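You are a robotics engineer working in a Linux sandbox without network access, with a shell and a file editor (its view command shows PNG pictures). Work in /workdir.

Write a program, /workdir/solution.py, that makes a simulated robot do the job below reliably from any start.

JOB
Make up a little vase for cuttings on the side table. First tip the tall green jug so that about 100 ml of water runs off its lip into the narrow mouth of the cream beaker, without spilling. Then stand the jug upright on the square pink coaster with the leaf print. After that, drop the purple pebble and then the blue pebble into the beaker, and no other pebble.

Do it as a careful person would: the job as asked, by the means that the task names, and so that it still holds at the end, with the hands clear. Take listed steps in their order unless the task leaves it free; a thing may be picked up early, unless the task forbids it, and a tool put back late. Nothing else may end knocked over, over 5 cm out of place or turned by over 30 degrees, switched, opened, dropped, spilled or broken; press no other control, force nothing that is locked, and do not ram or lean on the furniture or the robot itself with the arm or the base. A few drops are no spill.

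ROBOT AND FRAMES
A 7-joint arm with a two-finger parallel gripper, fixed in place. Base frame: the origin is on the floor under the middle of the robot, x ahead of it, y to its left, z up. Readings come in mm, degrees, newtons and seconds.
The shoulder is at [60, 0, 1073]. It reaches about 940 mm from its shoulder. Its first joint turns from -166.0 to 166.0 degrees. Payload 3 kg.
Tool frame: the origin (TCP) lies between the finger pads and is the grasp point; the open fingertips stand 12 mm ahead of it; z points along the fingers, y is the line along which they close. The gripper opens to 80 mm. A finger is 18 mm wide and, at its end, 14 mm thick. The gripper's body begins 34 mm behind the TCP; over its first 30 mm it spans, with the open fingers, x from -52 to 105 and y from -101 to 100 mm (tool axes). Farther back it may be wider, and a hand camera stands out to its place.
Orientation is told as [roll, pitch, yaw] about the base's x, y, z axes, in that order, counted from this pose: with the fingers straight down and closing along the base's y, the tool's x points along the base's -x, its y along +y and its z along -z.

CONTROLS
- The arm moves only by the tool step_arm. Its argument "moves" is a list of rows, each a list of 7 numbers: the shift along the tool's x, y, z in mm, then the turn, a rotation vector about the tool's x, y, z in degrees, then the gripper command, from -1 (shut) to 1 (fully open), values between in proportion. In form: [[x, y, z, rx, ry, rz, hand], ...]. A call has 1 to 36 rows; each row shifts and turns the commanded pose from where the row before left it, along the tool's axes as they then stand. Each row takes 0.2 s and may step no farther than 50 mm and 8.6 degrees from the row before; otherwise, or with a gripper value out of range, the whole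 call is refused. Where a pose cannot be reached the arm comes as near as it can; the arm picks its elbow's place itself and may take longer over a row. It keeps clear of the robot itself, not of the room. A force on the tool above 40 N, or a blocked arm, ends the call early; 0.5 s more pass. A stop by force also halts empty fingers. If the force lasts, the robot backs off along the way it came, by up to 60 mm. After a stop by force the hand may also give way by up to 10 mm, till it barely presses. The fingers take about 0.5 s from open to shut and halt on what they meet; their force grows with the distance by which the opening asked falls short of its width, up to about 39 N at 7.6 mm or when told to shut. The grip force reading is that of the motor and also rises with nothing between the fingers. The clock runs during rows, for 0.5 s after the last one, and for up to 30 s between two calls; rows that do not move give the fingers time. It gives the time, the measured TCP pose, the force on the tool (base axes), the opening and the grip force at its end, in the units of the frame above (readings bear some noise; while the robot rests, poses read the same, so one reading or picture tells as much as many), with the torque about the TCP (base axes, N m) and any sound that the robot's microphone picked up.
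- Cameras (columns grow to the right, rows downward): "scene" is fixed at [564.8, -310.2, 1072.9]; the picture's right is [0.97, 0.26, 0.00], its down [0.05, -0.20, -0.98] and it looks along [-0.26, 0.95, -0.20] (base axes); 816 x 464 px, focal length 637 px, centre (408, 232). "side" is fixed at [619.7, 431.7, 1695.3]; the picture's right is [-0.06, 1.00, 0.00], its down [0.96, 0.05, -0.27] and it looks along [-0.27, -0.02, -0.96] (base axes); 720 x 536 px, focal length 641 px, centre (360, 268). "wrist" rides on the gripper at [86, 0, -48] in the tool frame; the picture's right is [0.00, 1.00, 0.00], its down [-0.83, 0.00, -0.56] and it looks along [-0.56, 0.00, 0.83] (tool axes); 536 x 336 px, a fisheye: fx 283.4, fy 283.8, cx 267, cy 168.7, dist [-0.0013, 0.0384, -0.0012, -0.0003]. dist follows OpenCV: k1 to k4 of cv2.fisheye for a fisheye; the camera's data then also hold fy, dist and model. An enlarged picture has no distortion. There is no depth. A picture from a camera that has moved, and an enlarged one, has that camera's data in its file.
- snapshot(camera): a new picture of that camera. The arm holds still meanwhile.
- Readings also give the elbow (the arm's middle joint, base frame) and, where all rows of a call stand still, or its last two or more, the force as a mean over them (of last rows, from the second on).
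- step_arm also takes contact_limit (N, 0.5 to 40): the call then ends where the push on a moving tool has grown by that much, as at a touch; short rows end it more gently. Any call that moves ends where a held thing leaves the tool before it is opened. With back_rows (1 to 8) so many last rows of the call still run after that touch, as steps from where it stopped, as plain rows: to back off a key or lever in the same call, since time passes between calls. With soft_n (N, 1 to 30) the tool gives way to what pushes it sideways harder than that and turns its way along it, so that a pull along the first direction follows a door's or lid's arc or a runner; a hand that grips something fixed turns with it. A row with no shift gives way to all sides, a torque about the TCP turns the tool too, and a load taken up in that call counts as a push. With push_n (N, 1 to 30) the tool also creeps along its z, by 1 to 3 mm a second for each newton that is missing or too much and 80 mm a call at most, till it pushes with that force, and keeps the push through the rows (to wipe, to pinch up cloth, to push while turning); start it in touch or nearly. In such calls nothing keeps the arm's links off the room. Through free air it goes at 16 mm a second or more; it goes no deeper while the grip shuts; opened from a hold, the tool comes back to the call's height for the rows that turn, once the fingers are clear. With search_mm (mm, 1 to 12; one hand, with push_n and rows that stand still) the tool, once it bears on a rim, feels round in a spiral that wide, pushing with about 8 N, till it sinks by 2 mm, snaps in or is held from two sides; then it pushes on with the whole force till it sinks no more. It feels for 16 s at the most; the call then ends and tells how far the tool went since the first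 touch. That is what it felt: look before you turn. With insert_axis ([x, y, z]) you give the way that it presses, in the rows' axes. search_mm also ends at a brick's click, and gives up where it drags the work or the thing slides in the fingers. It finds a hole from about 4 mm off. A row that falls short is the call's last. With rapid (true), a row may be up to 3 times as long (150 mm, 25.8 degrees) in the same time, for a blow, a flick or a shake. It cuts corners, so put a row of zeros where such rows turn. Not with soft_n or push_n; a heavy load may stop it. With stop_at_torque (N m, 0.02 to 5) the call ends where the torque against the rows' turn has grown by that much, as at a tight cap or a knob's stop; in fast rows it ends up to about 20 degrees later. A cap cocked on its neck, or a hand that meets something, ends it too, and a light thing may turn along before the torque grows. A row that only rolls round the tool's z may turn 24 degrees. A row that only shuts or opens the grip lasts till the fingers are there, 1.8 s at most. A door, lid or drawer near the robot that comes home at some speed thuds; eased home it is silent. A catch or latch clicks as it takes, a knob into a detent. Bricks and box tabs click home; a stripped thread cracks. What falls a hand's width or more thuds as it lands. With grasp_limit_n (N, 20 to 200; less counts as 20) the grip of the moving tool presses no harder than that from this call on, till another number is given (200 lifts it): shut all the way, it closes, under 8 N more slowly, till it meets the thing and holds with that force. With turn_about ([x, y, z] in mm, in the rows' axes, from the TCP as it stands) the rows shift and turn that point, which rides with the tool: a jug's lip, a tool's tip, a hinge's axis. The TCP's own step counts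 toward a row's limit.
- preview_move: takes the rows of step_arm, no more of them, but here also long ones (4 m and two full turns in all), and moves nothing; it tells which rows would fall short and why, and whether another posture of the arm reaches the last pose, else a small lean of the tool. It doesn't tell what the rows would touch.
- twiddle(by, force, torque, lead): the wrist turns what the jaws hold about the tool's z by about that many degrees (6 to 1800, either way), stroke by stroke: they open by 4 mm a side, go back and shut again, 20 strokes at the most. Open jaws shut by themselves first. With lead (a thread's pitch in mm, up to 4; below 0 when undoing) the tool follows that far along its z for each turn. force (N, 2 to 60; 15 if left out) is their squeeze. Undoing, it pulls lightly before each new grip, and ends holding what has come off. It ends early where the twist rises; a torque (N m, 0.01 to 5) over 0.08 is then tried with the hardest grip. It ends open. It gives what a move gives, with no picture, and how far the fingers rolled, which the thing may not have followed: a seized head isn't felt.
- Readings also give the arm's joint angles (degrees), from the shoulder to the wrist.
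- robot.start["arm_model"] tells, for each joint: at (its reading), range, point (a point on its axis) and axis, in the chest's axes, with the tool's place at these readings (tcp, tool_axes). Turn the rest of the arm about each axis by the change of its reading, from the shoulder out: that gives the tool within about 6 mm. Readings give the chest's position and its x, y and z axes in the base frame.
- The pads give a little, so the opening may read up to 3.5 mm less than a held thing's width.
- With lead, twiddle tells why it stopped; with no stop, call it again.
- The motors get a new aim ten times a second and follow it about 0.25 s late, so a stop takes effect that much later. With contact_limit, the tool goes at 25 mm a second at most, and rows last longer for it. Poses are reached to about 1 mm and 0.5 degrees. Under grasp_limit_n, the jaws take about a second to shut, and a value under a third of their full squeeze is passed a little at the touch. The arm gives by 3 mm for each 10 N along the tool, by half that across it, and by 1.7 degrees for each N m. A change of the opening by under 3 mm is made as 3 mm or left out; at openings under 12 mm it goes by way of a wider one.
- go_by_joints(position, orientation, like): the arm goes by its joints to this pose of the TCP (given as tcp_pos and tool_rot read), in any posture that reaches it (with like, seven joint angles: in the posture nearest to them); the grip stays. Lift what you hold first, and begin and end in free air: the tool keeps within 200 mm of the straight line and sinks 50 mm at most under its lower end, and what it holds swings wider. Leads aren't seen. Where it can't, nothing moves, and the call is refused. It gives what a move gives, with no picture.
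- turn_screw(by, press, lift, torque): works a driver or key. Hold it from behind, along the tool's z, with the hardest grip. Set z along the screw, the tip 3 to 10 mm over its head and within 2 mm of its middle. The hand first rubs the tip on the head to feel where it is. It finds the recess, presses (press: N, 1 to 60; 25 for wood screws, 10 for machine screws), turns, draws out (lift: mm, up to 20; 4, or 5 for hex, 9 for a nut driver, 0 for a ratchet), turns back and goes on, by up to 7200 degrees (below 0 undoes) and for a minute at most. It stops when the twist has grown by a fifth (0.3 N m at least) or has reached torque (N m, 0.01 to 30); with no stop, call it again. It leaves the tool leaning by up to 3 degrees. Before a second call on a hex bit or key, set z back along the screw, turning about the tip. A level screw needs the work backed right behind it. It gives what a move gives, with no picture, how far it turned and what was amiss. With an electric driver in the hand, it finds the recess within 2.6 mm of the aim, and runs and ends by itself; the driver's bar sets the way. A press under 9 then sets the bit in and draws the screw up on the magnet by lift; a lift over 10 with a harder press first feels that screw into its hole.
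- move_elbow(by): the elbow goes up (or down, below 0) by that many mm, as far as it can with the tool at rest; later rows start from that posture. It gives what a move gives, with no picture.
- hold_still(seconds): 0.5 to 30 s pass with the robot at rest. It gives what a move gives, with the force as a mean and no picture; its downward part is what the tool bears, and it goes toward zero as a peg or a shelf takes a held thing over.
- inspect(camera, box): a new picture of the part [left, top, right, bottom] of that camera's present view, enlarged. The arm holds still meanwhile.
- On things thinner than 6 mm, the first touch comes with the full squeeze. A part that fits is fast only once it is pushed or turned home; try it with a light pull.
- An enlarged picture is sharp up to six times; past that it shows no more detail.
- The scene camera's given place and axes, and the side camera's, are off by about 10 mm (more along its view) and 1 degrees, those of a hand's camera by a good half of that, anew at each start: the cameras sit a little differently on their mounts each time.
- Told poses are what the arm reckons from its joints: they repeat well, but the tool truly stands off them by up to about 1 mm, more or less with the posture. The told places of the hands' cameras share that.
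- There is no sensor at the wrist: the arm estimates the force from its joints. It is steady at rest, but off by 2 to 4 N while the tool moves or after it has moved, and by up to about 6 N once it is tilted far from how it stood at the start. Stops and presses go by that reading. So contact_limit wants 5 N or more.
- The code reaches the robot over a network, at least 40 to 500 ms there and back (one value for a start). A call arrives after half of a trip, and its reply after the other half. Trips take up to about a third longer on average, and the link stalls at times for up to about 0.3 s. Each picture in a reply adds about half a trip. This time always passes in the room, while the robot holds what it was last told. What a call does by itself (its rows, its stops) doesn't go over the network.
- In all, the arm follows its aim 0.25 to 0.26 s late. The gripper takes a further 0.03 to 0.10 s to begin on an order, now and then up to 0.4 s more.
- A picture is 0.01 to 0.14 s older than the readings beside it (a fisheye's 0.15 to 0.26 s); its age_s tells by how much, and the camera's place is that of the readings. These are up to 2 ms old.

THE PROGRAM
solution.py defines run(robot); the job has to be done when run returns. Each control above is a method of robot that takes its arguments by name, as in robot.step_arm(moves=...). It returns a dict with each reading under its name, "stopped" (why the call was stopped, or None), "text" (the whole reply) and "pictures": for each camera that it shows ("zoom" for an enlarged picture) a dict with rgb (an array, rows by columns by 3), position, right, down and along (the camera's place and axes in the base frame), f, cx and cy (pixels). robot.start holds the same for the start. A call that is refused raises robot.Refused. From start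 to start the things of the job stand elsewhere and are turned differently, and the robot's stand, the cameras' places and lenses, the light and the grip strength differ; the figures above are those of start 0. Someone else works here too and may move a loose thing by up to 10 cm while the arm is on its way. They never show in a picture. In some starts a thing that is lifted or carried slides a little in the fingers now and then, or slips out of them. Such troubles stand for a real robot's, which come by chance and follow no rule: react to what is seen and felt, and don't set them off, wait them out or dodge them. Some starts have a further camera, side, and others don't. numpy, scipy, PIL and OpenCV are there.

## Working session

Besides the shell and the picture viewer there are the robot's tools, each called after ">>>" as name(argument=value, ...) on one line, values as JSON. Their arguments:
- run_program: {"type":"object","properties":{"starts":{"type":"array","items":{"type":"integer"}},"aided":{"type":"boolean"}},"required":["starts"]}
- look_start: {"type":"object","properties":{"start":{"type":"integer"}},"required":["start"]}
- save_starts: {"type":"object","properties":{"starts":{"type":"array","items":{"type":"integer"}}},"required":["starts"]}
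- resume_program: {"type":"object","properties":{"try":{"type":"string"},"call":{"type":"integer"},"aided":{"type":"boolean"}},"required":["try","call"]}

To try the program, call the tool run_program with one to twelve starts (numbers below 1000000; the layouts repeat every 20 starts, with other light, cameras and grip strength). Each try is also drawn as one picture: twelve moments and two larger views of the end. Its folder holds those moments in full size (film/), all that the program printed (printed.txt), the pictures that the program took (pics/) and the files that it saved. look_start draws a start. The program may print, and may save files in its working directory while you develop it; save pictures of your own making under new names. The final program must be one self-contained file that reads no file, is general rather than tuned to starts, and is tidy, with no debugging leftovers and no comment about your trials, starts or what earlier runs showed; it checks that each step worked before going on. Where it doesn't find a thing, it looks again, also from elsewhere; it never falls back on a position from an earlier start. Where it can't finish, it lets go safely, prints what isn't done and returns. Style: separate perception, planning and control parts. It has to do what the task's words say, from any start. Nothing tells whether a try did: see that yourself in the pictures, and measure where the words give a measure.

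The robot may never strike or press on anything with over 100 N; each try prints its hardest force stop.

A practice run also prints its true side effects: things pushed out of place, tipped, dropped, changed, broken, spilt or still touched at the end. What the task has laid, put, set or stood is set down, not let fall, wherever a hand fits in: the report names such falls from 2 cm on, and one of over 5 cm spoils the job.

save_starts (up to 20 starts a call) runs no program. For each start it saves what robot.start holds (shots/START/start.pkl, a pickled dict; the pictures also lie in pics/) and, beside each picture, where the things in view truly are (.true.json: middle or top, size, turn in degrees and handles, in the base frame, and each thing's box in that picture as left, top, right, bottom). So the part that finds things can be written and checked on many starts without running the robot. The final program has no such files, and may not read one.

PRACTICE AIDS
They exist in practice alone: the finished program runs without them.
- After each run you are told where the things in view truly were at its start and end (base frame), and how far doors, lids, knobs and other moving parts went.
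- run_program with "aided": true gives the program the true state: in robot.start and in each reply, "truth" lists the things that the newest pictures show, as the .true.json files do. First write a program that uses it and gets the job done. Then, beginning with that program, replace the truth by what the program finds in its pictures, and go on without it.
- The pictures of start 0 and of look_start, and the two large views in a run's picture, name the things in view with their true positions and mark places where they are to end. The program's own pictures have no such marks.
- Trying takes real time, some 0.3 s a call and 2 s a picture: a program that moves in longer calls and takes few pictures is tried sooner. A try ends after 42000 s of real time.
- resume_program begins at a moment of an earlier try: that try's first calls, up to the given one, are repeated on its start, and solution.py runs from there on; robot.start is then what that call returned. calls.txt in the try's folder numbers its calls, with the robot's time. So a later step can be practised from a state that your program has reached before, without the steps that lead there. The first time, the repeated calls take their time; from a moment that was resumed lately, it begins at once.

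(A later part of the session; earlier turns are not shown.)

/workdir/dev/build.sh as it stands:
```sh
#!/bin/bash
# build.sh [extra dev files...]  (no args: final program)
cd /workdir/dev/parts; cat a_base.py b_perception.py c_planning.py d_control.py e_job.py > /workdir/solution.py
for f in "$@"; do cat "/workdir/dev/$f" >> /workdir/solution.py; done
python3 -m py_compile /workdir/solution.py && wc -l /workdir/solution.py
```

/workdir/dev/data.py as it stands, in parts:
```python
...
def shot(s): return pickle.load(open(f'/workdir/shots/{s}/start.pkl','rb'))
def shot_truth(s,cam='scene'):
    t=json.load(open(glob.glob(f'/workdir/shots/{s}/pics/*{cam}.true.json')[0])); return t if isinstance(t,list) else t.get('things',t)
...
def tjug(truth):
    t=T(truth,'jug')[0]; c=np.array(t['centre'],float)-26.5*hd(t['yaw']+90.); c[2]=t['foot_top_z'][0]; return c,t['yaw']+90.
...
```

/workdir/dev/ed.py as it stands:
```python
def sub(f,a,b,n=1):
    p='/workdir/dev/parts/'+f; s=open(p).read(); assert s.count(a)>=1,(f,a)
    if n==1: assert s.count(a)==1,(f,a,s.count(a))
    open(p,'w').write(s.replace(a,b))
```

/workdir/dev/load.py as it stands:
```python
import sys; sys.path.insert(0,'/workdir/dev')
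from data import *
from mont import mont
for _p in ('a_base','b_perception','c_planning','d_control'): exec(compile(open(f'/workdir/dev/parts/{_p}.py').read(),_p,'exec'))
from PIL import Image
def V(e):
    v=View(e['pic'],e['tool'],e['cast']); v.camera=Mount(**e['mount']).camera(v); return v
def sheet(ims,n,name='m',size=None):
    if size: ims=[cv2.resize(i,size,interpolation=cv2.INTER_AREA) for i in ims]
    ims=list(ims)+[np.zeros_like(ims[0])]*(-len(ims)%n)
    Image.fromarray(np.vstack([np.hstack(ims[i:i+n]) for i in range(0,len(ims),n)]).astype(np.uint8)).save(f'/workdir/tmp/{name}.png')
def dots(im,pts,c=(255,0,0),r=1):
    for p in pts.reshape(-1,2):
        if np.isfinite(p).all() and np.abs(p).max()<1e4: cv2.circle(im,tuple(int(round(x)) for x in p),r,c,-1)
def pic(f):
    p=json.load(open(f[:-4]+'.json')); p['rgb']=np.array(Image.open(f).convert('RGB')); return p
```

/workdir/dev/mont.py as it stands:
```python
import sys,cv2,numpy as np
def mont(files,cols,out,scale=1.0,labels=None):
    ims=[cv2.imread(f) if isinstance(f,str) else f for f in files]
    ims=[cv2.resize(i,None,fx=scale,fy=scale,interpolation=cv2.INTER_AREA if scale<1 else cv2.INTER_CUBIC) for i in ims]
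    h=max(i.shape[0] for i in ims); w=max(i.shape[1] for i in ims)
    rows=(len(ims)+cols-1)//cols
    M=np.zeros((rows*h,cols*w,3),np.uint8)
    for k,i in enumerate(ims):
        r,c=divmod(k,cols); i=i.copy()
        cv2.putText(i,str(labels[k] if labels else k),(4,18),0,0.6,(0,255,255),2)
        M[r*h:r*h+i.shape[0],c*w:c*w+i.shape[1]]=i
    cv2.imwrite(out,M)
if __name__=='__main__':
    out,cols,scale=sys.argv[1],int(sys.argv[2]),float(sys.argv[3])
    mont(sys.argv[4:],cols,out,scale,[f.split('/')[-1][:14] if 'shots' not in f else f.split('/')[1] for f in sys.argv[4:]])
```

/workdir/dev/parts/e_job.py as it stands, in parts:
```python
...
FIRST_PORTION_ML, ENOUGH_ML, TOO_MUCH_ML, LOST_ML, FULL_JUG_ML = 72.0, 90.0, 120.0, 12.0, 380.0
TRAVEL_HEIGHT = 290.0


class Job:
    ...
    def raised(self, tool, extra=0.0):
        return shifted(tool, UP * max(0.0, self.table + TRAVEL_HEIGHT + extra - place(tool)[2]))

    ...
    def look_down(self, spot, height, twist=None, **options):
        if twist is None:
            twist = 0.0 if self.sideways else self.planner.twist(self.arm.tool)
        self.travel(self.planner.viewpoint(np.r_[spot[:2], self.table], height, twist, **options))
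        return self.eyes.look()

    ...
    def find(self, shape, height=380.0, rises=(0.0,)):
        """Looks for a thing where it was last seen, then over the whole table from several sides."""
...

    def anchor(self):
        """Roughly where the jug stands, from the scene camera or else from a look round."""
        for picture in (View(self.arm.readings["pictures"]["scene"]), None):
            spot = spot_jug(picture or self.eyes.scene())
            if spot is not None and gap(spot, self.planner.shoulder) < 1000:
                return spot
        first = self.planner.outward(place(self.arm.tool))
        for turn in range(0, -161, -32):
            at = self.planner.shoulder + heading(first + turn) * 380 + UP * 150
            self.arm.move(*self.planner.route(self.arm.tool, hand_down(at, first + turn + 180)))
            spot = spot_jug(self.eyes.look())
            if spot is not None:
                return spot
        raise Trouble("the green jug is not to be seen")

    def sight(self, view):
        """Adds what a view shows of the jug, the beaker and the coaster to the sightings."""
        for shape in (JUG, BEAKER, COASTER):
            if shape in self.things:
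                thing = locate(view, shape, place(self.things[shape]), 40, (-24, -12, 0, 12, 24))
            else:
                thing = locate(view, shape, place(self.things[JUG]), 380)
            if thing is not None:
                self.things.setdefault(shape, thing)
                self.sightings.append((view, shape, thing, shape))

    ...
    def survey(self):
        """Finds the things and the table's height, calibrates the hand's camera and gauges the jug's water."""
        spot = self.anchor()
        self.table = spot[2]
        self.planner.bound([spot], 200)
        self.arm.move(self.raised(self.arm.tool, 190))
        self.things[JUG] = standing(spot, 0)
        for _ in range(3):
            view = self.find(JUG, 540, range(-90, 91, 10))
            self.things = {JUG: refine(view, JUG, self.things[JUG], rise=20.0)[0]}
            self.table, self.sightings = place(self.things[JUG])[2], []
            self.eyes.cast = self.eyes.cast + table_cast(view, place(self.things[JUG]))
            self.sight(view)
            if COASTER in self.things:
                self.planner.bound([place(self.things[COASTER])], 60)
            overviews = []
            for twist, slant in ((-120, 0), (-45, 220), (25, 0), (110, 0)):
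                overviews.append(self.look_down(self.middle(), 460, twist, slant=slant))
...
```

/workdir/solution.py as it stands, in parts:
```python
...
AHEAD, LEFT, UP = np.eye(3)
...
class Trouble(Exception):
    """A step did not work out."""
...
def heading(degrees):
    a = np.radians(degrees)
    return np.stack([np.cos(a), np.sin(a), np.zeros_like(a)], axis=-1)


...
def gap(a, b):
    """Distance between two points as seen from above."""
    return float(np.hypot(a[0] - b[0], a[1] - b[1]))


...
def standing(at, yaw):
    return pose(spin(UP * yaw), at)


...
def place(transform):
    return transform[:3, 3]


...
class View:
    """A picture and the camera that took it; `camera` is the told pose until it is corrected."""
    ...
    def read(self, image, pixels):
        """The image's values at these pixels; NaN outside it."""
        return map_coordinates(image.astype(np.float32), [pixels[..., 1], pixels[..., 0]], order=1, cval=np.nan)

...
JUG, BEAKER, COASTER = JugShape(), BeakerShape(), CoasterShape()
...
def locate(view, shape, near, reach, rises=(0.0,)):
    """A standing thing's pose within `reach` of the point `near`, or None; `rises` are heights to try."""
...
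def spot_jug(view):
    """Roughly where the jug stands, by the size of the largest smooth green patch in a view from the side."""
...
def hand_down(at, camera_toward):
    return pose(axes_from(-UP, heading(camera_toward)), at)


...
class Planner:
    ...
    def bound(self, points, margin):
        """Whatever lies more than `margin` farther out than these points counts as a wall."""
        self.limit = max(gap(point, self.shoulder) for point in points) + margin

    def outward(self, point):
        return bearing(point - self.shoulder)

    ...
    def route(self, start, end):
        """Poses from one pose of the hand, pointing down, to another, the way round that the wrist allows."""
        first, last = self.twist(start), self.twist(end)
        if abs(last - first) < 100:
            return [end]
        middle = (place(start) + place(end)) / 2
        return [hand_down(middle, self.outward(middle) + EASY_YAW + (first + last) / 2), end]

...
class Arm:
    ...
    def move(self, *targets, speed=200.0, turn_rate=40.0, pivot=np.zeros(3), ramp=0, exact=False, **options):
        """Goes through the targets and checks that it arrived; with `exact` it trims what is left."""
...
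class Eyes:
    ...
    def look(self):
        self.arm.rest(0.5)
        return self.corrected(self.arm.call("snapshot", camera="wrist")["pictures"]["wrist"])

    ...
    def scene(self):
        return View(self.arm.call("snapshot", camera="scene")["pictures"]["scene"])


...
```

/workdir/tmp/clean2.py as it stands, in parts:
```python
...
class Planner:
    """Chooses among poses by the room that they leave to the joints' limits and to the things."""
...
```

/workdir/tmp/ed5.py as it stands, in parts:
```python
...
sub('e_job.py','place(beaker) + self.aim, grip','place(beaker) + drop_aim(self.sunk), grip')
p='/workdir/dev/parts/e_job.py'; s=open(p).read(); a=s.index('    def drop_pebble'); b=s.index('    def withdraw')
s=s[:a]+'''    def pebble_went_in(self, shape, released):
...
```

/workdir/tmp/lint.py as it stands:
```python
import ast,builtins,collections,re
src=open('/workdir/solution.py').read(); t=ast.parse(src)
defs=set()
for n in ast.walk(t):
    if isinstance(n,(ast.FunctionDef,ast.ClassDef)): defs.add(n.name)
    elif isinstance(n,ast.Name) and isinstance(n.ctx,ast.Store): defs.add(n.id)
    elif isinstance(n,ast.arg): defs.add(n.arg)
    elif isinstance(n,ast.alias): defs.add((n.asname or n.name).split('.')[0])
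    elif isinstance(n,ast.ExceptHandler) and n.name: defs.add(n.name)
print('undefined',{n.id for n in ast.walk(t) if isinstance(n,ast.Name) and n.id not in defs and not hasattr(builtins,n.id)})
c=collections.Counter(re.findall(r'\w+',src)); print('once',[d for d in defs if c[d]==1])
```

```bash
cd /workdir && cat dev/parts/c_planning.py
```

```text
# ---------------------------------------------------------------------------------------------
# Planning
# ---------------------------------------------------------------------------------------------

CAMERA_ON_TOOL = pose(axes_from(np.array([-0.562, 0.0, 0.827]), LEFT), np.array([86.0, 0.0, -48.0]))
HANDLE_OPENING, MOUTH_OPENING, PEBBLE_OPENING = 34.0, 40.0, 50.0
ROW_SECONDS, MAX_TILT = 0.2, 100.0
STACK_WITHIN = 9.5
EASY_YAW, MAX_TWIST = 225.0, 145.0  # of a hand that points down, counted from the outward bearing

# Balls (x, y, z, radius) that enclose the palm, its block, the camera and the wrist.
HAND_BALLS = np.array([[0, y, z, 25] for y in np.linspace(-78, 78, 7) for z in (-57, -85)]
                      + [[-36, 0, -64, 20], [-36, 0, -88, 20], [88, 0, -58, 26], [55, 0, -80, 20]]
                      + [[0, 0, z, 50] for z in (-135, -175, -215)], dtype=float)
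# The corners of a box round the robot's stand.
STAND_LOW, STAND_HIGH = np.array([-200.0, -135.0, 0.0]), np.array([175.0, 235.0, 745.0])
# Upright cylinders (x and z of the foot, radius, height) that enclose each thing, in its own frame.
POSTS = {JUG: [(0, 0, JUG_RADIUS, 100), (0, 100, 56, 130), (78, 60, 14, 145), (103, 125, 15, 75)],
         BEAKER: [(0, 0, BEAKER_RADIUS, BEAKER_HEIGHT)], COASTER: [],
         **{pebble: [(0, 0, 16, PEBBLE_SIZE[2])] for pebble in PEBBLES}}


def handle_grip():
    """The tool in the jug's frame: it pinches the handle's top arm from above and below.

    The arm crosses the pads diagonally, for the longest bearing, and close to the handle's
    corner, so that the lower arm leans on a finger once the jug is tipped.
    """
    return backed(pose(axes_from(-LEFT - HANDLE_ARM, HANDLE_ARM - LEFT), HANDLE_GRIP), 0.5)


def tipped(point, at, toward, tilt):
    """The jug tipped toward a bearing, with its own `point` at the place `at`."""
    return pose(spin(UP * (toward + 180)) @ spin(-LEFT * tilt), at, point)


def camera_pose(eye, target, top_toward):
    """The tool's pose whose camera looks from `eye` at `target`, its picture's top toward a bearing."""
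    return pose(axes_from(target - eye, heading(top_toward - 90)), eye) @ inverse(CAMERA_ON_TOOL)


def hand_down(at, camera_toward):
    return pose(axes_from(-UP, heading(camera_toward)), at)


def lift_off(jug):
    """Jug poses that tip it on its toe before lifting, so that the table bears it while it hangs worst."""
    toward = yaw_of(jug) + 180
    toe = apply(jug, TOE)
    return [tipped(TOE, toe - heading(toward) * back + UP * up, toward, tilt)
            for back, up, tilt in ((20, 2.5, 14), (30, 6, 26), (30, 130, 30))]


def set_down(spot, handle):
    """Jug poses from the carrying height until it stands on `spot`; it hangs upright only when nearly down."""
    toe = apply(standing(spot, handle), TOE)
    return [tipped(TOE, toe + UP * up, handle + 180, tilt)
            for up, tilt in ((140, 26), (90, 24), (24, 16), (10, 6), (4, 2), (-1, 0))]


def pouring(beaker, toward, tilt, roll=0.0):
    """The jug with its lip over the near side of the beaker's mouth, as low as its foot allows.

    With a `roll` about its axis, its weight draws the handle deeper between the fingers.
    """
    above = 4 + 4 * max(0.0, 81 - tilt)
    lip = place(beaker) + UP * (BEAKER_HEIGHT + above) - heading(toward) * 20
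    return tipped(LIP, lip, toward, tilt) @ standing(np.zeros(3), roll)


def peeking(spot, toward, ahead, aside, tilt):
    """The jug held so that the hand's camera sees `spot` past its left side."""
    return tipped(LIP, spot + heading(toward) * ahead + heading(toward - 90) * aside + UP * 200, toward, tilt)


def drop_aim(sunk, yaw):
    """Where, from the beaker's middle, to let a pebble with that yaw fall; and by how many mm it is short of room.

    A pebble that glances off another or off the wall jolts the beaker. So it is to land squarely
    on one that lies flat near the middle, and else on the free floor beside it.
    """
    if not sunk:
        return np.zeros(3), 0.0
    offset, width, other_yaw = sunk[0]
    if width == PEBBLE_SIZE[1] and np.linalg.norm(offset) < STACK_WITHIN:
        return offset, abs(offset @ heading(yaw)) / 4
    outline = apply(standing(np.zeros(3), yaw), ring(0.5, 0, 32)[0] * PEBBLE_SIZE)
    aims = level_grid(np.zeros(3), 14, 0.5).reshape(-1, 1, 3)
    sizes = oval_size(aims + np.vstack([outline, outline / 2]) - offset, width, other_yaw)
    to_other = (sizes.min(axis=1) - 1) * width / 2
    to_wall = BEAKER_INSIDE[0, 0] - np.linalg.norm(aims + outline, axis=-1).max(axis=1)
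    short = np.maximum(0, 3 - to_other) + 2 * np.maximum(0, -to_wall) + 0.1 * np.linalg.norm(aims[:, 0], axis=1)
    return aims[short.argmin(), 0], short.min()


def posts_round(shape, thing):
    """Upright cylinders (foot, radius, height) that enclose a standing thing."""
    return [(apply(thing, np.array([out, 0.0, up])), radius, height) for out, up, radius, height in POSTS[shape]]


def best_of(choices, rate, ceiling):
    """Of (cost, choice) pairs the choice whose rating, up to `ceiling`, most exceeds its cost; and that rating."""
    best, best_rating, best_score = None, -np.inf, -np.inf
    for cost, choice in sorted(choices, key=lambda pair: pair[0]):
        if ceiling - cost <= best_score:
            break
        rating = min(ceiling, rate(choice))
        if rating - cost > best_score:
            best, best_rating, best_score = choice, rating, rating - cost
    return best, best_rating


class Flow:
    """The water in the jug: a pool that runs over the neck as over a weir."""
    HEADS = np.linspace(0.0, 30.0, 16)
    RATE = 2.1  # ml a second when the water stands 1 mm over the weir
    TRUST = 0.45  # the share of a portion's error that is put down to the jug's fill
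    # The course of a portion, a row each: 0 is the tilt at which it begins and 1 its peak.
    COURSE = np.array([0.04, 0.14, 0.28, 0.44, 0.6, 0.75, 0.87, 0.96, *[1.0] * 8,
                       0.8, 0.5, 0.24, 0.03, -0.12, -0.22, -0.28, -0.3])

    def __init__(self, ml):
        self.ml = ml

    @staticmethod
    def pool(tilt, heads):
        """The ml in the tipped jug when the water stands that high over the weir."""
        sin, cos = np.sin(np.radians(tilt)), np.cos(np.radians(tilt))
        weir = (JUG_INSIDE[2:] @ [-sin, cos]).max()
        z = np.arange(JUG_INSIDE[0, 1] + 0.5, JUG_INSIDE[2 if tilt > 80 else 3, 1])
        radius = np.interp(z, JUG_INSIDE[:, 1], JUG_INSIDE[:, 0])
        wet = np.clip((weir + np.asarray(heads)[..., None] - z * cos) / sin / radius, -1, 1)
        return (radius ** 2 * (np.arccos(-wet) + wet * np.sqrt(1 - wet ** 2))).sum(axis=-1) / 1000

    def onset(self):
        """The tilt at which the water reaches the weir."""
        return brentq(lambda tilt: self.pool(tilt, 0.0) - max(self.ml, 5.0), 30, 110)

    def tilts(self, first, peak):
        """The tilts of one portion, a row each."""
        return first + (peak - first) * self.COURSE

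    def poured(self, ml, tilts):
        """How much of `ml` runs out while the jug goes through these tilts."""
        left = ml
        for tilt in np.interp(np.arange(0, len(tilts), 0.25), np.arange(len(tilts)), tilts):
            head = np.interp(left, self.pool(tilt, self.HEADS), self.HEADS)
            left -= min(left, self.RATE * head ** 1.5 * ROW_SECONDS / 4)
        return ml - left

    def portion(self, first, wanted):
        """The tilts, from `first` on, that pour the wanted ml."""
        def excess(peak):
            return self.poured(self.ml, self.tilts(first, peak)) - wanted

        return self.tilts(first, brentq(excess, first, MAX_TILT, xtol=0.01) if excess(MAX_TILT) > 0 else MAX_TILT)

    def learn(self, tilts, came):
        """Reckons the water that is left from the ml that came out in a portion."""
        implied = brentq(lambda ml: self.poured(ml, tilts) - max(came, 1.0), 0, 2000, xtol=0.1)
        far_off = came < 3 and self.poured(self.ml, tilts) > 30
        self.ml += (1.0 if far_off else self.TRUST) * (implied - self.ml) - came


class Kinematics:
    """The arm's joints, from the model that the robot gives."""

    def __init__(self, start):
        model = start["arm_model"]
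        chest = pose(np.array(start["chest axes"], dtype=float).T, np.array(start["chest position"], dtype=float))
        self.zero = np.array(model["at"], dtype=float)
        self.low, self.high = np.array(model["range"], dtype=float).T
        self.points = apply(chest, np.array(model["point"], dtype=float))
        self.axes = unit(np.array(model["axis"], dtype=float)) @ chest[:3, :3].T
        tool_axes = Rotation.from_matrix(np.array(model["tool_axes"]).T).as_matrix()
        self.tool = chest @ pose(tool_axes, np.array(model["tcp"], dtype=float))

    def forward(self, joints):
        """The tool's pose, and a point and the axis of each joint."""
        chain, points, axes = np.eye(4), [], []
        for turn, point, axis in zip(spin(self.axes * (joints - self.zero)[:, None]), self.points, self.axes):
            points.append(apply(chain, point))
            axes.append(chain[:3, :3] @ axis)
            chain = chain @ pose(turn, point, point)
        return chain @ self.tool, np.array(points), np.array(axes)

    def solve(self, target, joints, rounds=24):
        """Joint angles near `joints` for a pose, and their room to the limits (below 0: out of reach)."""
        middle, half = (self.high + self.low) / 2, (self.high - self.low) / 2
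        for left in range(rounds, 0, -1):
            tool, points, axes = self.forward(joints)
            miss = np.r_[(place(target) - place(tool)) / 300,
                         np.radians(spin_vector(target[:3, :3] @ tool[:3, :3].T))]
            jacobian = np.vstack([np.cross(axes, place(tool) - points).T / 300, axes.T])
            pseudo = jacobian.T @ np.linalg.inv(jacobian @ jacobian.T + 1e-3 * np.eye(6))
            centring = -0.3 * ((joints - middle) / half) ** 5 * (left > 5)
            step = pseudo @ miss + (np.eye(7) - pseudo @ jacobian) @ centring
            step *= 0.35 / max(0.35, np.abs(step).max())
            joints = np.clip(joints + np.degrees(step), self.low, self.high)
        error = 300 * np.linalg.norm(miss)
        return joints, -error if error > 1.5 else float(np.minimum(joints - self.low, self.high - joints).min())


class Planner:
    """Chooses among poses by the room that they leave to the joints' limits and to the things."""

    def __init__(self, start):
        self.arm = Kinematics(start)
        self.shoulder = self.arm.points[1]
        self.limit = np.inf

    def bound(self, points, margin):
        """Whatever lies more than `margin` farther out than these points counts as a wall."""
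        self.limit = max(gap(point, self.shoulder) for point in points) + margin

    def outward(self, point):
        return bearing(point - self.shoulder)

    def within_reach(self, point, reach):
        """The point, drawn toward the shoulder if it lies farther out than `reach`."""
        return point - heading(self.outward(point)) * max(0.0, gap(point, self.shoulder) - reach)

    def clear_of_wall(self, jug):
        """The carried jug's pose, drawn back until its lip stays within bounds, and raised by as much."""
        lip = apply(jug, LIP)
        back = self.within_reach(lip, self.limit) - lip
        return shifted(jug, back + UP * np.linalg.norm(back))

    def twist(self, tool):
        """How far a hand that points down is turned from the middle of its last joint's range."""
        return wrap(yaw_of(tool) - self.outward(place(tool)) - EASY_YAW)

    def route(self, start, end):
        """Poses from one pose of the hand, pointing down, to another, the way round that the wrist allows."""
        first, last = self.twist(start), self.twist(end)
        if abs(last - first) < 100:
            return [end]
        middle = (place(start) + place(end)) / 2
        return [hand_down(middle, self.outward(middle) + EASY_YAW + (first + last) / 2), end]

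    def posture(self, tool, sideways):
        """Joint angles and their room for a pose, with the hand either sideways, as at the handle, or pointing down."""
        outward = self.outward(place(tool))
        if sideways:
            guess = [outward - 40, 45, 20, 125, 90, 95, -100]
        else:
            guess = [outward, 20, 0, 105, 0, 55, -45 - self.twist(tool)]
        return self.arm.solve(tool, np.array(guess, dtype=float))

    def room(self, tool, table, posts, opening=None, jug=None, sideways=False):
        """A score for a pose: up to 40 with room all round, below 0 if it touches or is out of reach.

        `posts` are upright cylinders (foot, radius, height); `jug` is the pose of a carried jug.
        """
        joints, margin = self.posture(tool, sideways or jug is not None)
        if margin < 0:
            return margin - 100
        _, points, _ = self.arm.forward(joints)
        centres = [apply(tool, HAND_BALLS[:, :3]), np.linspace(points[5], points[3], 4)]
        radii = [HAND_BALLS[:, 3], np.full(4, 60.0)]
        above_table = (np.vstack(centres)[:, 2] - np.hstack(radii)).min() - table
        if opening is not None:
            fingers = [[0, side * (opening / 2 + out), z] for side in (-1, 1) for out, z in ((8, 2), (13, -20))]
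            centres.append(apply(tool, np.array(fingers)))
            radii.append([10, 14, 10, 14])
        if jug is not None:
            centres.append(apply(jug, np.array([UP * 30, LIP])))
            radii.append([JUG_RADIUS + 5, 0])
        centres, radii = np.vstack(centres), np.hstack(radii)
        distances = [np.linalg.norm(centres - np.clip(centres, STAND_LOW, STAND_HIGH), axis=1),
                     self.limit - np.linalg.norm((centres - self.shoulder)[:, :2], axis=1)]
        for foot, radius, height in posts:
            x, y, z = (centres - foot).T
            distances.append(np.hypot(np.maximum(0, np.hypot(x, y) - radius), z - np.clip(z, 0, height)))
        return min(40.0, 2.5 * margin, 2 * above_table, (np.array(distances) - radii).min())

    def viewpoint(self, spot, height, twist, slant=0.0, backs=(0, 60, -60, 120, 180)):
        """A pose for looking down at a spot on the table, with the hand twisted about as asked.

        The eye stands `slant` toward its picture's top, and by one of `backs` toward the robot.
        """
        outward = self.outward(spot)

        def looking(turn, back):
            top = outward + EASY_YAW + turn
            return camera_pose(spot + UP * height + heading(top) * slant - heading(outward) * back, spot, top)

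        tool, room = best_of([(0.1 * abs(turn - twist) + 0.15 * abs(back - backs[0]), looking(turn, back))
                              for turn in {float(np.clip(twist, -125, 125)), *range(-120, 121, 40)} for back in backs],
                             lambda tool: 2 * self.room(tool, spot[2], []), 50)
        if room < 0:
            raise Trouble("the camera cannot be brought over the spot")
        return tool

    def peek_bearing(self, spot, held, ahead, aside, tilt):
< truncated lines 296-347 >
... turned or leaning."""
        table, easy = place(pebble)[2], self.outward(place(pebble)) + EASY_YAW

        def gripping(turn, lean):
            axes = hand_down(UP, yaw_of(pebble) + turn)[:3, :3] @ spin(LEFT * lean)
            lowest = 12 * np.cos(np.radians(lean)) + 9 * abs(np.sin(np.radians(lean)))
            return pose(axes, place(pebble) + UP * (lowest + 2.5) - 5 * axes[:, 2] * [1, 1, 0])

        def rate(tool):
            room = min(self.room(backed(tool, back), table, posts, PEBBLE_OPENING) for back in (0, 50, 100))
            return min(room, 2 * room - 12)

        def cost(turn, lean):
            lengthwise, askew = np.abs(np.sin(np.radians([turn, 2 * turn])))
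            return 12 * lengthwise + 3 * askew + 0.3 * abs(lean) + 0.02 * abs(wrap(yaw_of(pebble) + turn - easy))

        tool, rating = best_of([(cost(turn, lean), gripping(turn, lean))
                                for turn in range(0, 360, 15) for lean in (0, 16, -16, 24, 32, 45)
                                if abs(wrap(yaw_of(pebble) + turn - easy)) < MAX_TWIST], rate, 22)
        if rating < -36:
            raise Trouble("there is no room to take the pebble")
        return tool

    def draw_in(self, grip, middle, posts):
        """Poses that draw a gripped pebble, just off the table, away from its edge as far as there is room."""
        def room(tool):
            pebble = min(gap(place(tool), foot) - radius for foot, radius, _ in posts) - PEBBLE_SIZE[0] / 2
            hand = (self.room(backed(tool, back), middle[2], posts, PEBBLE_OPENING) for back in (0, 60))
            return min(pebble - 15, *hand)

        start = shifted(grip, UP * 4)
        needed, ends = np.clip(room(start), 4, 12), [start]
        for aside in (0, -25, 25, -50, 50):
            way = heading(bearing(middle - place(grip)) + aside)
            ends += takewhile(lambda tool: room(tool) >= needed, (shifted(start, way * mm) for mm in range(15, 91, 15)))
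        return start, min(ends, key=lambda tool: max(80.0, gap(place(tool), middle)))

    def pebble_drop(self, beaker, sunk, grip, pebble, posts):
        """The tool's pose that holds a pebble level, as it lay, at the beaker's rim."""
        def choice(twist):
            turn = self.outward(beaker) + EASY_YAW + twist - yaw_of(grip)
            aim, short = drop_aim(sunk, yaw_of(pebble) + turn)
            cost = 0.05 * abs(twist - self.twist(grip)) + 8 * short
            return cost, pose(spin(UP * turn), beaker + aim + UP * (BEAKER_HEIGHT + 1.5), place(pebble)) @ grip

        return best_of(map(choice, (self.twist(grip), *np.linspace(-MAX_TWIST, MAX_TWIST, 21))),
                       lambda drop: self.room(drop, beaker[2], posts), 30)[0]

    def crossing(self, start, end, table, posts):
        """Poses from one pose of the hand, pointing down, to another, at the lowest height that is free."""
        for height in (140, 220, 290):
            first, last = (shifted(tool, UP * max(0.0, table + height - place(tool)[2])) for tool in (start, end))
            poses = [first, *self.route(first, last)]
            way = [between(a, b, part) for a, b in zip(poses, poses[1:]) for part in (0.2, 0.4, 0.6, 0.8, 1.0)]
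            if all(self.room(tool, table, posts, PEBBLE_OPENING) > 12 for tool in way):
                break
        return [*poses, end]
```

```bash
cd /workdir && python3 - <<'EOF'
exec(open('dev/ed.py').read())
s=open('dev/parts/e_job.py').read()
a=s[s.index("    def anchor(self):"):s.index("    def sight(self, view):")]
sub('e_job.py',a,'''    def guesses(self):
        """Roughly where the jug stands, or None, by the scene camera's pictures and then by a look round."""
        first = self.planner.outward(place(self.arm.tool))
        yield spot_jug(View(self.arm.readings["pictures"]["scene"]))
        yield spot_jug(self.eyes.scene())
        for turn in range(0, -161, -32):
            at = self.planner.shoulder + heading(first + turn) * 380 + UP * 150
            self.arm.move(*self.planner.route(self.arm.tool, hand_down(at, first + turn + 180)))
            yield spot_jug(self.eyes.look())

    def first_sight(self):
        """Finds the jug from above while the table's height is still unknown; gives the view."""
        for spot in self.guesses():
            if spot is not None and gap(spot, self.planner.shoulder) < 1000:
                self.table, self.things = spot[2], {JUG: standing(spot, 0)}
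                self.planner.bound([spot], 200)
                with suppress(Trouble):
                    self.arm.move(self.raised(self.arm.tool, 190))
                    return self.find(JUG, 540, ANY_RISE)
        raise Trouble("the green jug is not to be seen")

''')
sub('e_job.py','''        spot = self.anchor()
        self.table = spot[2]
        self.planner.bound([spot], 200)
        self.arm.move(self.raised(self.arm.tool, 190))
        self.things[JUG] = standing(spot, 0)
        for _ in range(3):
            view = self.find(JUG, 540, range(-90, 91, 10))
''','''        for _ in range(3):
            view = self.find(JUG, 540, ANY_RISE) if self.things else self.first_sight()
''')
sub('e_job.py','TRAVEL_HEIGHT = 290.0\n','TRAVEL_HEIGHT = 290.0\nANY_RISE = range(-90, 91, 10)  # how far the table may be from a first guess at its height\n')
EOF
cat > dev/exp5.py <<'EOF'


def run(robot):
    import os
    job = Job(robot)
    g = Job.guesses
    def gs(self):
        it = g(self)
        a = next(it); next(it)
        print('scene guess', a.round())
        for s in it:
            print('round', None if s is None else s.round())
            yield s
    Job.guesses = gs
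    try:
        job.survey()
        print('table', round(job.table, 1), {k.name: place(v).round()[:2].tolist() for k, v in job.things.items()}, job.flow.ml, job.eyes.cast)
    except Trouble as t:
        print('TROUBLE', t)
EOF
dev/build.sh; python3 tmp/lint.py; awk 'length>120' solution.py; cp solution.py tmp/clean3.py; dev/build.sh exp5.py
```

```text
1702 /workdir/solution.py
undefined set()
once ['GREY']
1721 /workdir/solution.py
```

>>> run_program(starts=[704,2,16,10], aided=true)

```text
start 704: the program ran to its end; ended at 52 s after 34 calls; force stops 1, the hardest at 62 N; side effects: none; picture: runs/149_start704/film.png
truly, at the start (base frame, mm): enamel jug middle [468.0, 284.0, 805.0], turned -41.0 degrees; stoneware beaker middle [413.0, 498.0, 732.0], turned -135.0 degrees; printed coaster middle [595.0, 467.0, 692.0], turned 24.0 degrees; polished pebble middle [393.0, 406.0, 699.0], turned 7.0 degrees; polished pebble middle [266.0, 361.0, 699.0], turned 39.0 degrees
truly, at the end (base frame, mm): enamel jug middle [467.0, 295.0, 805.0], turned -36.0 degrees; stoneware beaker middle [413.0, 498.0, 732.0], turned -135.0 degrees; printed coaster middle [595.0, 467.0, 692.0], turned 24.0 degrees; polished pebble middle [393.0, 406.0, 699.0], turned 7.0 degrees; polished pebble middle [266.0, 361.0, 699.0], turned 39.0 degrees
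scene guess [411. 284. 679.]
round [581. 358. 507.]
round [531. 368. 354.]
round None
round None
round None
round None
TROUBLE the green jug is not to be seen

start 2: the program ran to its end; ended at 45 s after 25 calls; force stops 1, the hardest at 40 N; side effects: none; picture: runs/149_start2/film.png
truly, at the start (base frame, mm): enamel jug middle [546.0, 364.0, 805.0], turned 135.0 degrees; stoneware beaker middle [451.0, 487.0, 732.0], turned 99.0 degrees; printed coaster middle [657.0, 520.0, 692.0], turned -28.0 degrees; polished pebble middle [386.0, 407.0, 699.0], turned -89.0 degrees; polished pebble middle [352.0, 460.0, 699.0], turned -138.0 degrees
truly, at the end (base frame, mm): enamel jug middle [549.0, 367.0, 805.0], turned 138.0 degrees; stoneware beaker middle [451.0, 487.0, 732.0], turned 99.0 degrees; printed coaster middle [657.0, 520.0, 692.0], turned -28.0 degrees; polished pebble middle [386.0, 407.0, 699.0], turned -89.0 degrees; polished pebble middle [352.0, 460.0, 699.0], turned -138.0 degrees
scene guess [592. 371. 672.]
round [815. 646. 460.]
round [757. 517. 335.]
round None
round None
round None
TROUBLE the arm fell short of its aim

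start 16: the program ran to its end; ended at 61 s after 35 calls; force stops 2, the hardest at 51 N; side effects: enamel jug tipped; spilled 246 ml or g; something was spilt; picture: runs/149_start16/film.png
truly, at the start (base frame, mm): enamel jug middle [600.0, 268.0, 805.0], turned -28.0 degrees; stoneware beaker middle [475.0, 475.0, 732.0], turned -136.0 degrees; printed coaster middle [731.0, 480.0, 692.0], turned -179.0 degrees; polished pebble middle [573.0, 422.0, 699.0], turned 61.0 degrees; polished pebble middle [368.0, 397.0, 699.0], turned -68.0 degrees
truly, at the end (base frame, mm): enamel jug middle [435.0, -131.0, 64.0], turned 96.0 degrees; stoneware beaker middle [478.0, 477.0, 732.0], turned -137.0 degrees; printed coaster middle [734.0, 479.0, 692.0], turned -180.0 degrees; polished pebble middle [576.0, 423.0, 699.0], turned 60.0 degrees; polished pebble middle [371.0, 400.0, 699.0], turned -69.0 degrees
scene guess [602. 271. 679.]
round [663. 278. 485.]
round [671. 258. 458.]
round [765. 223. 352.]
round None
round None
round None
TROUBLE the green jug is not to be seen

start 10: the program ran to its end; ended at 54 s after 37 calls; force stops 0; side effects: my stone on the floor; picture: runs/149_start10/film.png
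truly, at the start (base frame, mm): enamel jug middle [495.0, 254.0, 805.0], turned 135.0 degrees; stoneware beaker middle [366.0, 310.0, 732.0], turned -39.0 degrees; printed coaster middle [665.0, 375.0, 692.0], turned -6.0 degrees; polished pebble middle [419.0, 148.0, 699.0], turned -76.0 degrees; polished pebble middle [246.0, 327.0, 699.0], turned -93.0 degrees
truly, at the end (base frame, mm): enamel jug middle [457.0, 150.0, 805.0], turned -178.0 degrees; stoneware beaker middle [366.0, 310.0, 732.0], turned -39.0 degrees; printed coaster middle [665.0, 375.0, 692.0], turned -6.0 degrees; polished pebble middle [237.0, 15.0, 14.0], turned -53.0 degrees; polished pebble middle [246.0, 327.0, 699.0], turned -93.0 degrees
scene guess [582. 253. 680.]
round [745. 550. 346.]
round [1081.  771. -384.]
round None
round None
round None
round None
TROUBLE the green jug is not to be seen
```

```bash
cd /workdir; cp tmp/clean2.py solution.py; python3 - <<'EOF'
exec(open('dev/load.py').read())
R=np.load('tmp/casts.npy')
A=[]
for r in R:
    s=int(r[0]); st=shot(s); P=Planner(st); j=tjug(shot_truth(s))[0]; t=np.array(st['tcp_pos'])
    A.append([s,*t,*P.shoulder,P.outward(t),gap(t,P.shoulder),P.outward(j),gap(j,P.shoulder),j[2],*st['tool_rot']])
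A=np.array(A); np.set_printoptions(precision=1,suppress=True,linewidth=200)
print(A.min(0));print(A.max(0)); print(A[:20])
EOF
```

```text
[   0.   -48.9  -42.9 1007.9   59.8   -0.2 1072.7   -7.1  323.8   -0.4  427.2  690.    -0.2   -0.2   -0.2]
[1118.   552.9  530.4 1117.2   60.2    0.2 1073.2  105.6  532.4   43.1  751.9  690.     0.2    0.4    0.3]
[[   0.   142.2  520.7 1105.9   59.9   -0.2 1073.    81.   527.4   42.5  639.   690.     0.1    0.     0. ]
 [   1.   457.9   28.6 1035.3   59.9    0.1 1073.2    4.1  399.    35.4  634.2  690.     0.     0.     0. ]
 [   2.   459.2  168.  1012.8   59.9   -0.1 1073.1   22.8  433.2   37.2  633.6  690.     0.     0.     0. ]
 [   3.   357.   328.3 1085.2   60.1    0.1 1072.9   47.9  442.6   -0.4  659.4  690.     0.     0.     0. ]
 [   4.   479.5  196.5 1014.9   59.9   -0.1 1073.    25.1  463.4   34.1  471.6  690.     0.    -0.1    0.2]
 [   5.   175.3  377.2 1047.1   59.9    0.  1072.9   73.   394.4   29.6  483.   690.     0.     0.     0. ]
 [   6.   419.5  269.6 1067.1   59.9    0.1 1073.1   36.8  449.4   42.3  604.2  690.     0.     0.     0. ]
 [   7.   257.   409.6 1037.7   59.9   -0.1 1073.1   64.3  454.6   24.7  427.4  690.     0.1    0.     0. ]
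 [   8.    47.9  427.6 1052.5   60.     0.2 1073.1   91.6  427.6   35.   736.1  690.     0.     0.     0. ]
 [   9.   345.7  379.4 1059.3   59.8    0.2 1072.9   53.   474.9   28.6  629.8  690.     0.     0.     0. ]
 [  10.   484.8    5.1 1010.5   59.9    0.2 1072.9    0.7  424.9   31.   529.4  690.     0.2    0.    -0.1]
 [  11.   351.7  334.7 1056.3   60.    -0.1 1072.9   48.9  444.    43.1  590.4  690.     0.     0.     0. ]
 [  12.   329.3  424.1 1117.2   60.1   -0.1 1072.9   57.6  502.4   39.1  751.8  690.     0.2    0.2    0. ]
 [  13.   111.5  407.1 1088.1   59.9    0.1 1073.1   82.8  410.3   22.8  647.5  690.     0.     0.     0. ]
 [  14.     6.7  409.6 1099.5   60.    -0.1 1073.    97.4  413.1   42.6  616.1  690.     0.     0.     0. ]
 [  15.   374.8  337.8 1052.7   60.     0.  1073.1   47.   461.7   31.5  548.6  690.     0.     0.     0. ]
 [  16.   433.4  218.3 1043.4   59.8    0.  1073.1   30.3  432.7   24.9  581.7  690.     0.     0.     0. ]
 [  17.   377.9  203.9 1071.7   59.9    0.  1072.9   32.7  377.8   37.8  622.6  690.     0.1    0.2   -0.1]
 [  18.   478.7  280.2 1029.8   60.    -0.1 1073.    33.8  503.9   39.   553.   690.     0.    -0.1    0.2]
 [  19.   105.1  530.4 1080.4   60.    -0.1 1073.    85.1  532.4   38.4  581.5  690.     0.2    0.1    0.1]]
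```

```bash
cd /workdir && python3 - <<'EOF'
exec(open('dev/ed.py').read())
s=open('dev/parts/e_job.py').read()
a=s[s.index("    def guesses(self):"):s.index("    def sight(self, view):")]
sub('e_job.py',a,'''    def lookouts(self):
        """Spots over which to look for the jug: where the scene camera shows it, then round the robot's front."""
        for picture in (View(self.arm.readings["pictures"]["scene"]), None):
            spot = spot_jug(picture or self.eyes.scene())
            if spot is not None and gap(spot, self.planner.shoulder) < 1000:
                yield spot
        yield from self.planner.shoulder * [1, 1, 0] + heading(np.arange(75.0, -46.0, -30.0)) * 500

    def first_sight(self):
        """Finds the jug while the table's height is unknown; the hand stays above the shoulder until it has."""
        for spot in self.lookouts():
            self.table = max(spot[2], self.planner.shoulder[2] - 380)
            self.planner.bound([spot], 200)
            jug = None
            with suppress(Trouble):
                self.arm.move(self.raised(self.arm.tool, 190))
                jug = locate(self.look_down(spot, 540), JUG, np.r_[spot[:2], self.table], 320, range(-200, 121, 10))
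            if jug is not None:
                self.things[JUG], self.table = jug, place(jug)[2]
                self.planner.bound([place(jug)], 200)
                return
        raise Trouble("the green jug is not to be seen")

''')
sub('e_job.py','''        for _ in range(3):
            view = self.find(JUG, 540, ANY_RISE) if self.things else self.first_sight()
''','''        self.first_sight()
        for _ in range(3):
            view = self.find(JUG, 540, range(-90, 91, 10))
''')
sub('e_job.py','ANY_RISE = range(-90, 91, 10)  # how far the table may be from a first guess at its height\n','')
EOF
cat > dev/exp5.py <<'EOF'


def run(robot):
    job = Job(robot)
    g = Job.lookouts
    tj = [t for t in robot.start['truth'] if 'jug' in t['name']]
    def gs(self):
        it = g(self)
        next(it); next(it)
        for s in it:
            print('look', s.round()[:2], end=' ')
            yield s
    Job.lookouts = gs
    f = Job.first_sight
    def fs(self):
        f(self); print('first', place(self.things[JUG]).round())
    Job.first_sight = fs
    try:
        job.survey()
        print('table', round(job.table, 1), place(job.things[JUG]).round(), len(job.things), round(job.flow.ml), job.eyes.cast.round(2))
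    except Trouble as t:
        print('TROUBLE', t)
EOF
sed -i "/tj = /d" dev/exp5.py
dev/build.sh; python3 tmp/lint.py; awk 'length>120' solution.py; cp solution.py tmp/clean3.py; dev/build.sh exp5.py
```

```text
1704 /workdir/solution.py
undefined set()
once ['GREY']
1725 /workdir/solution.py
```

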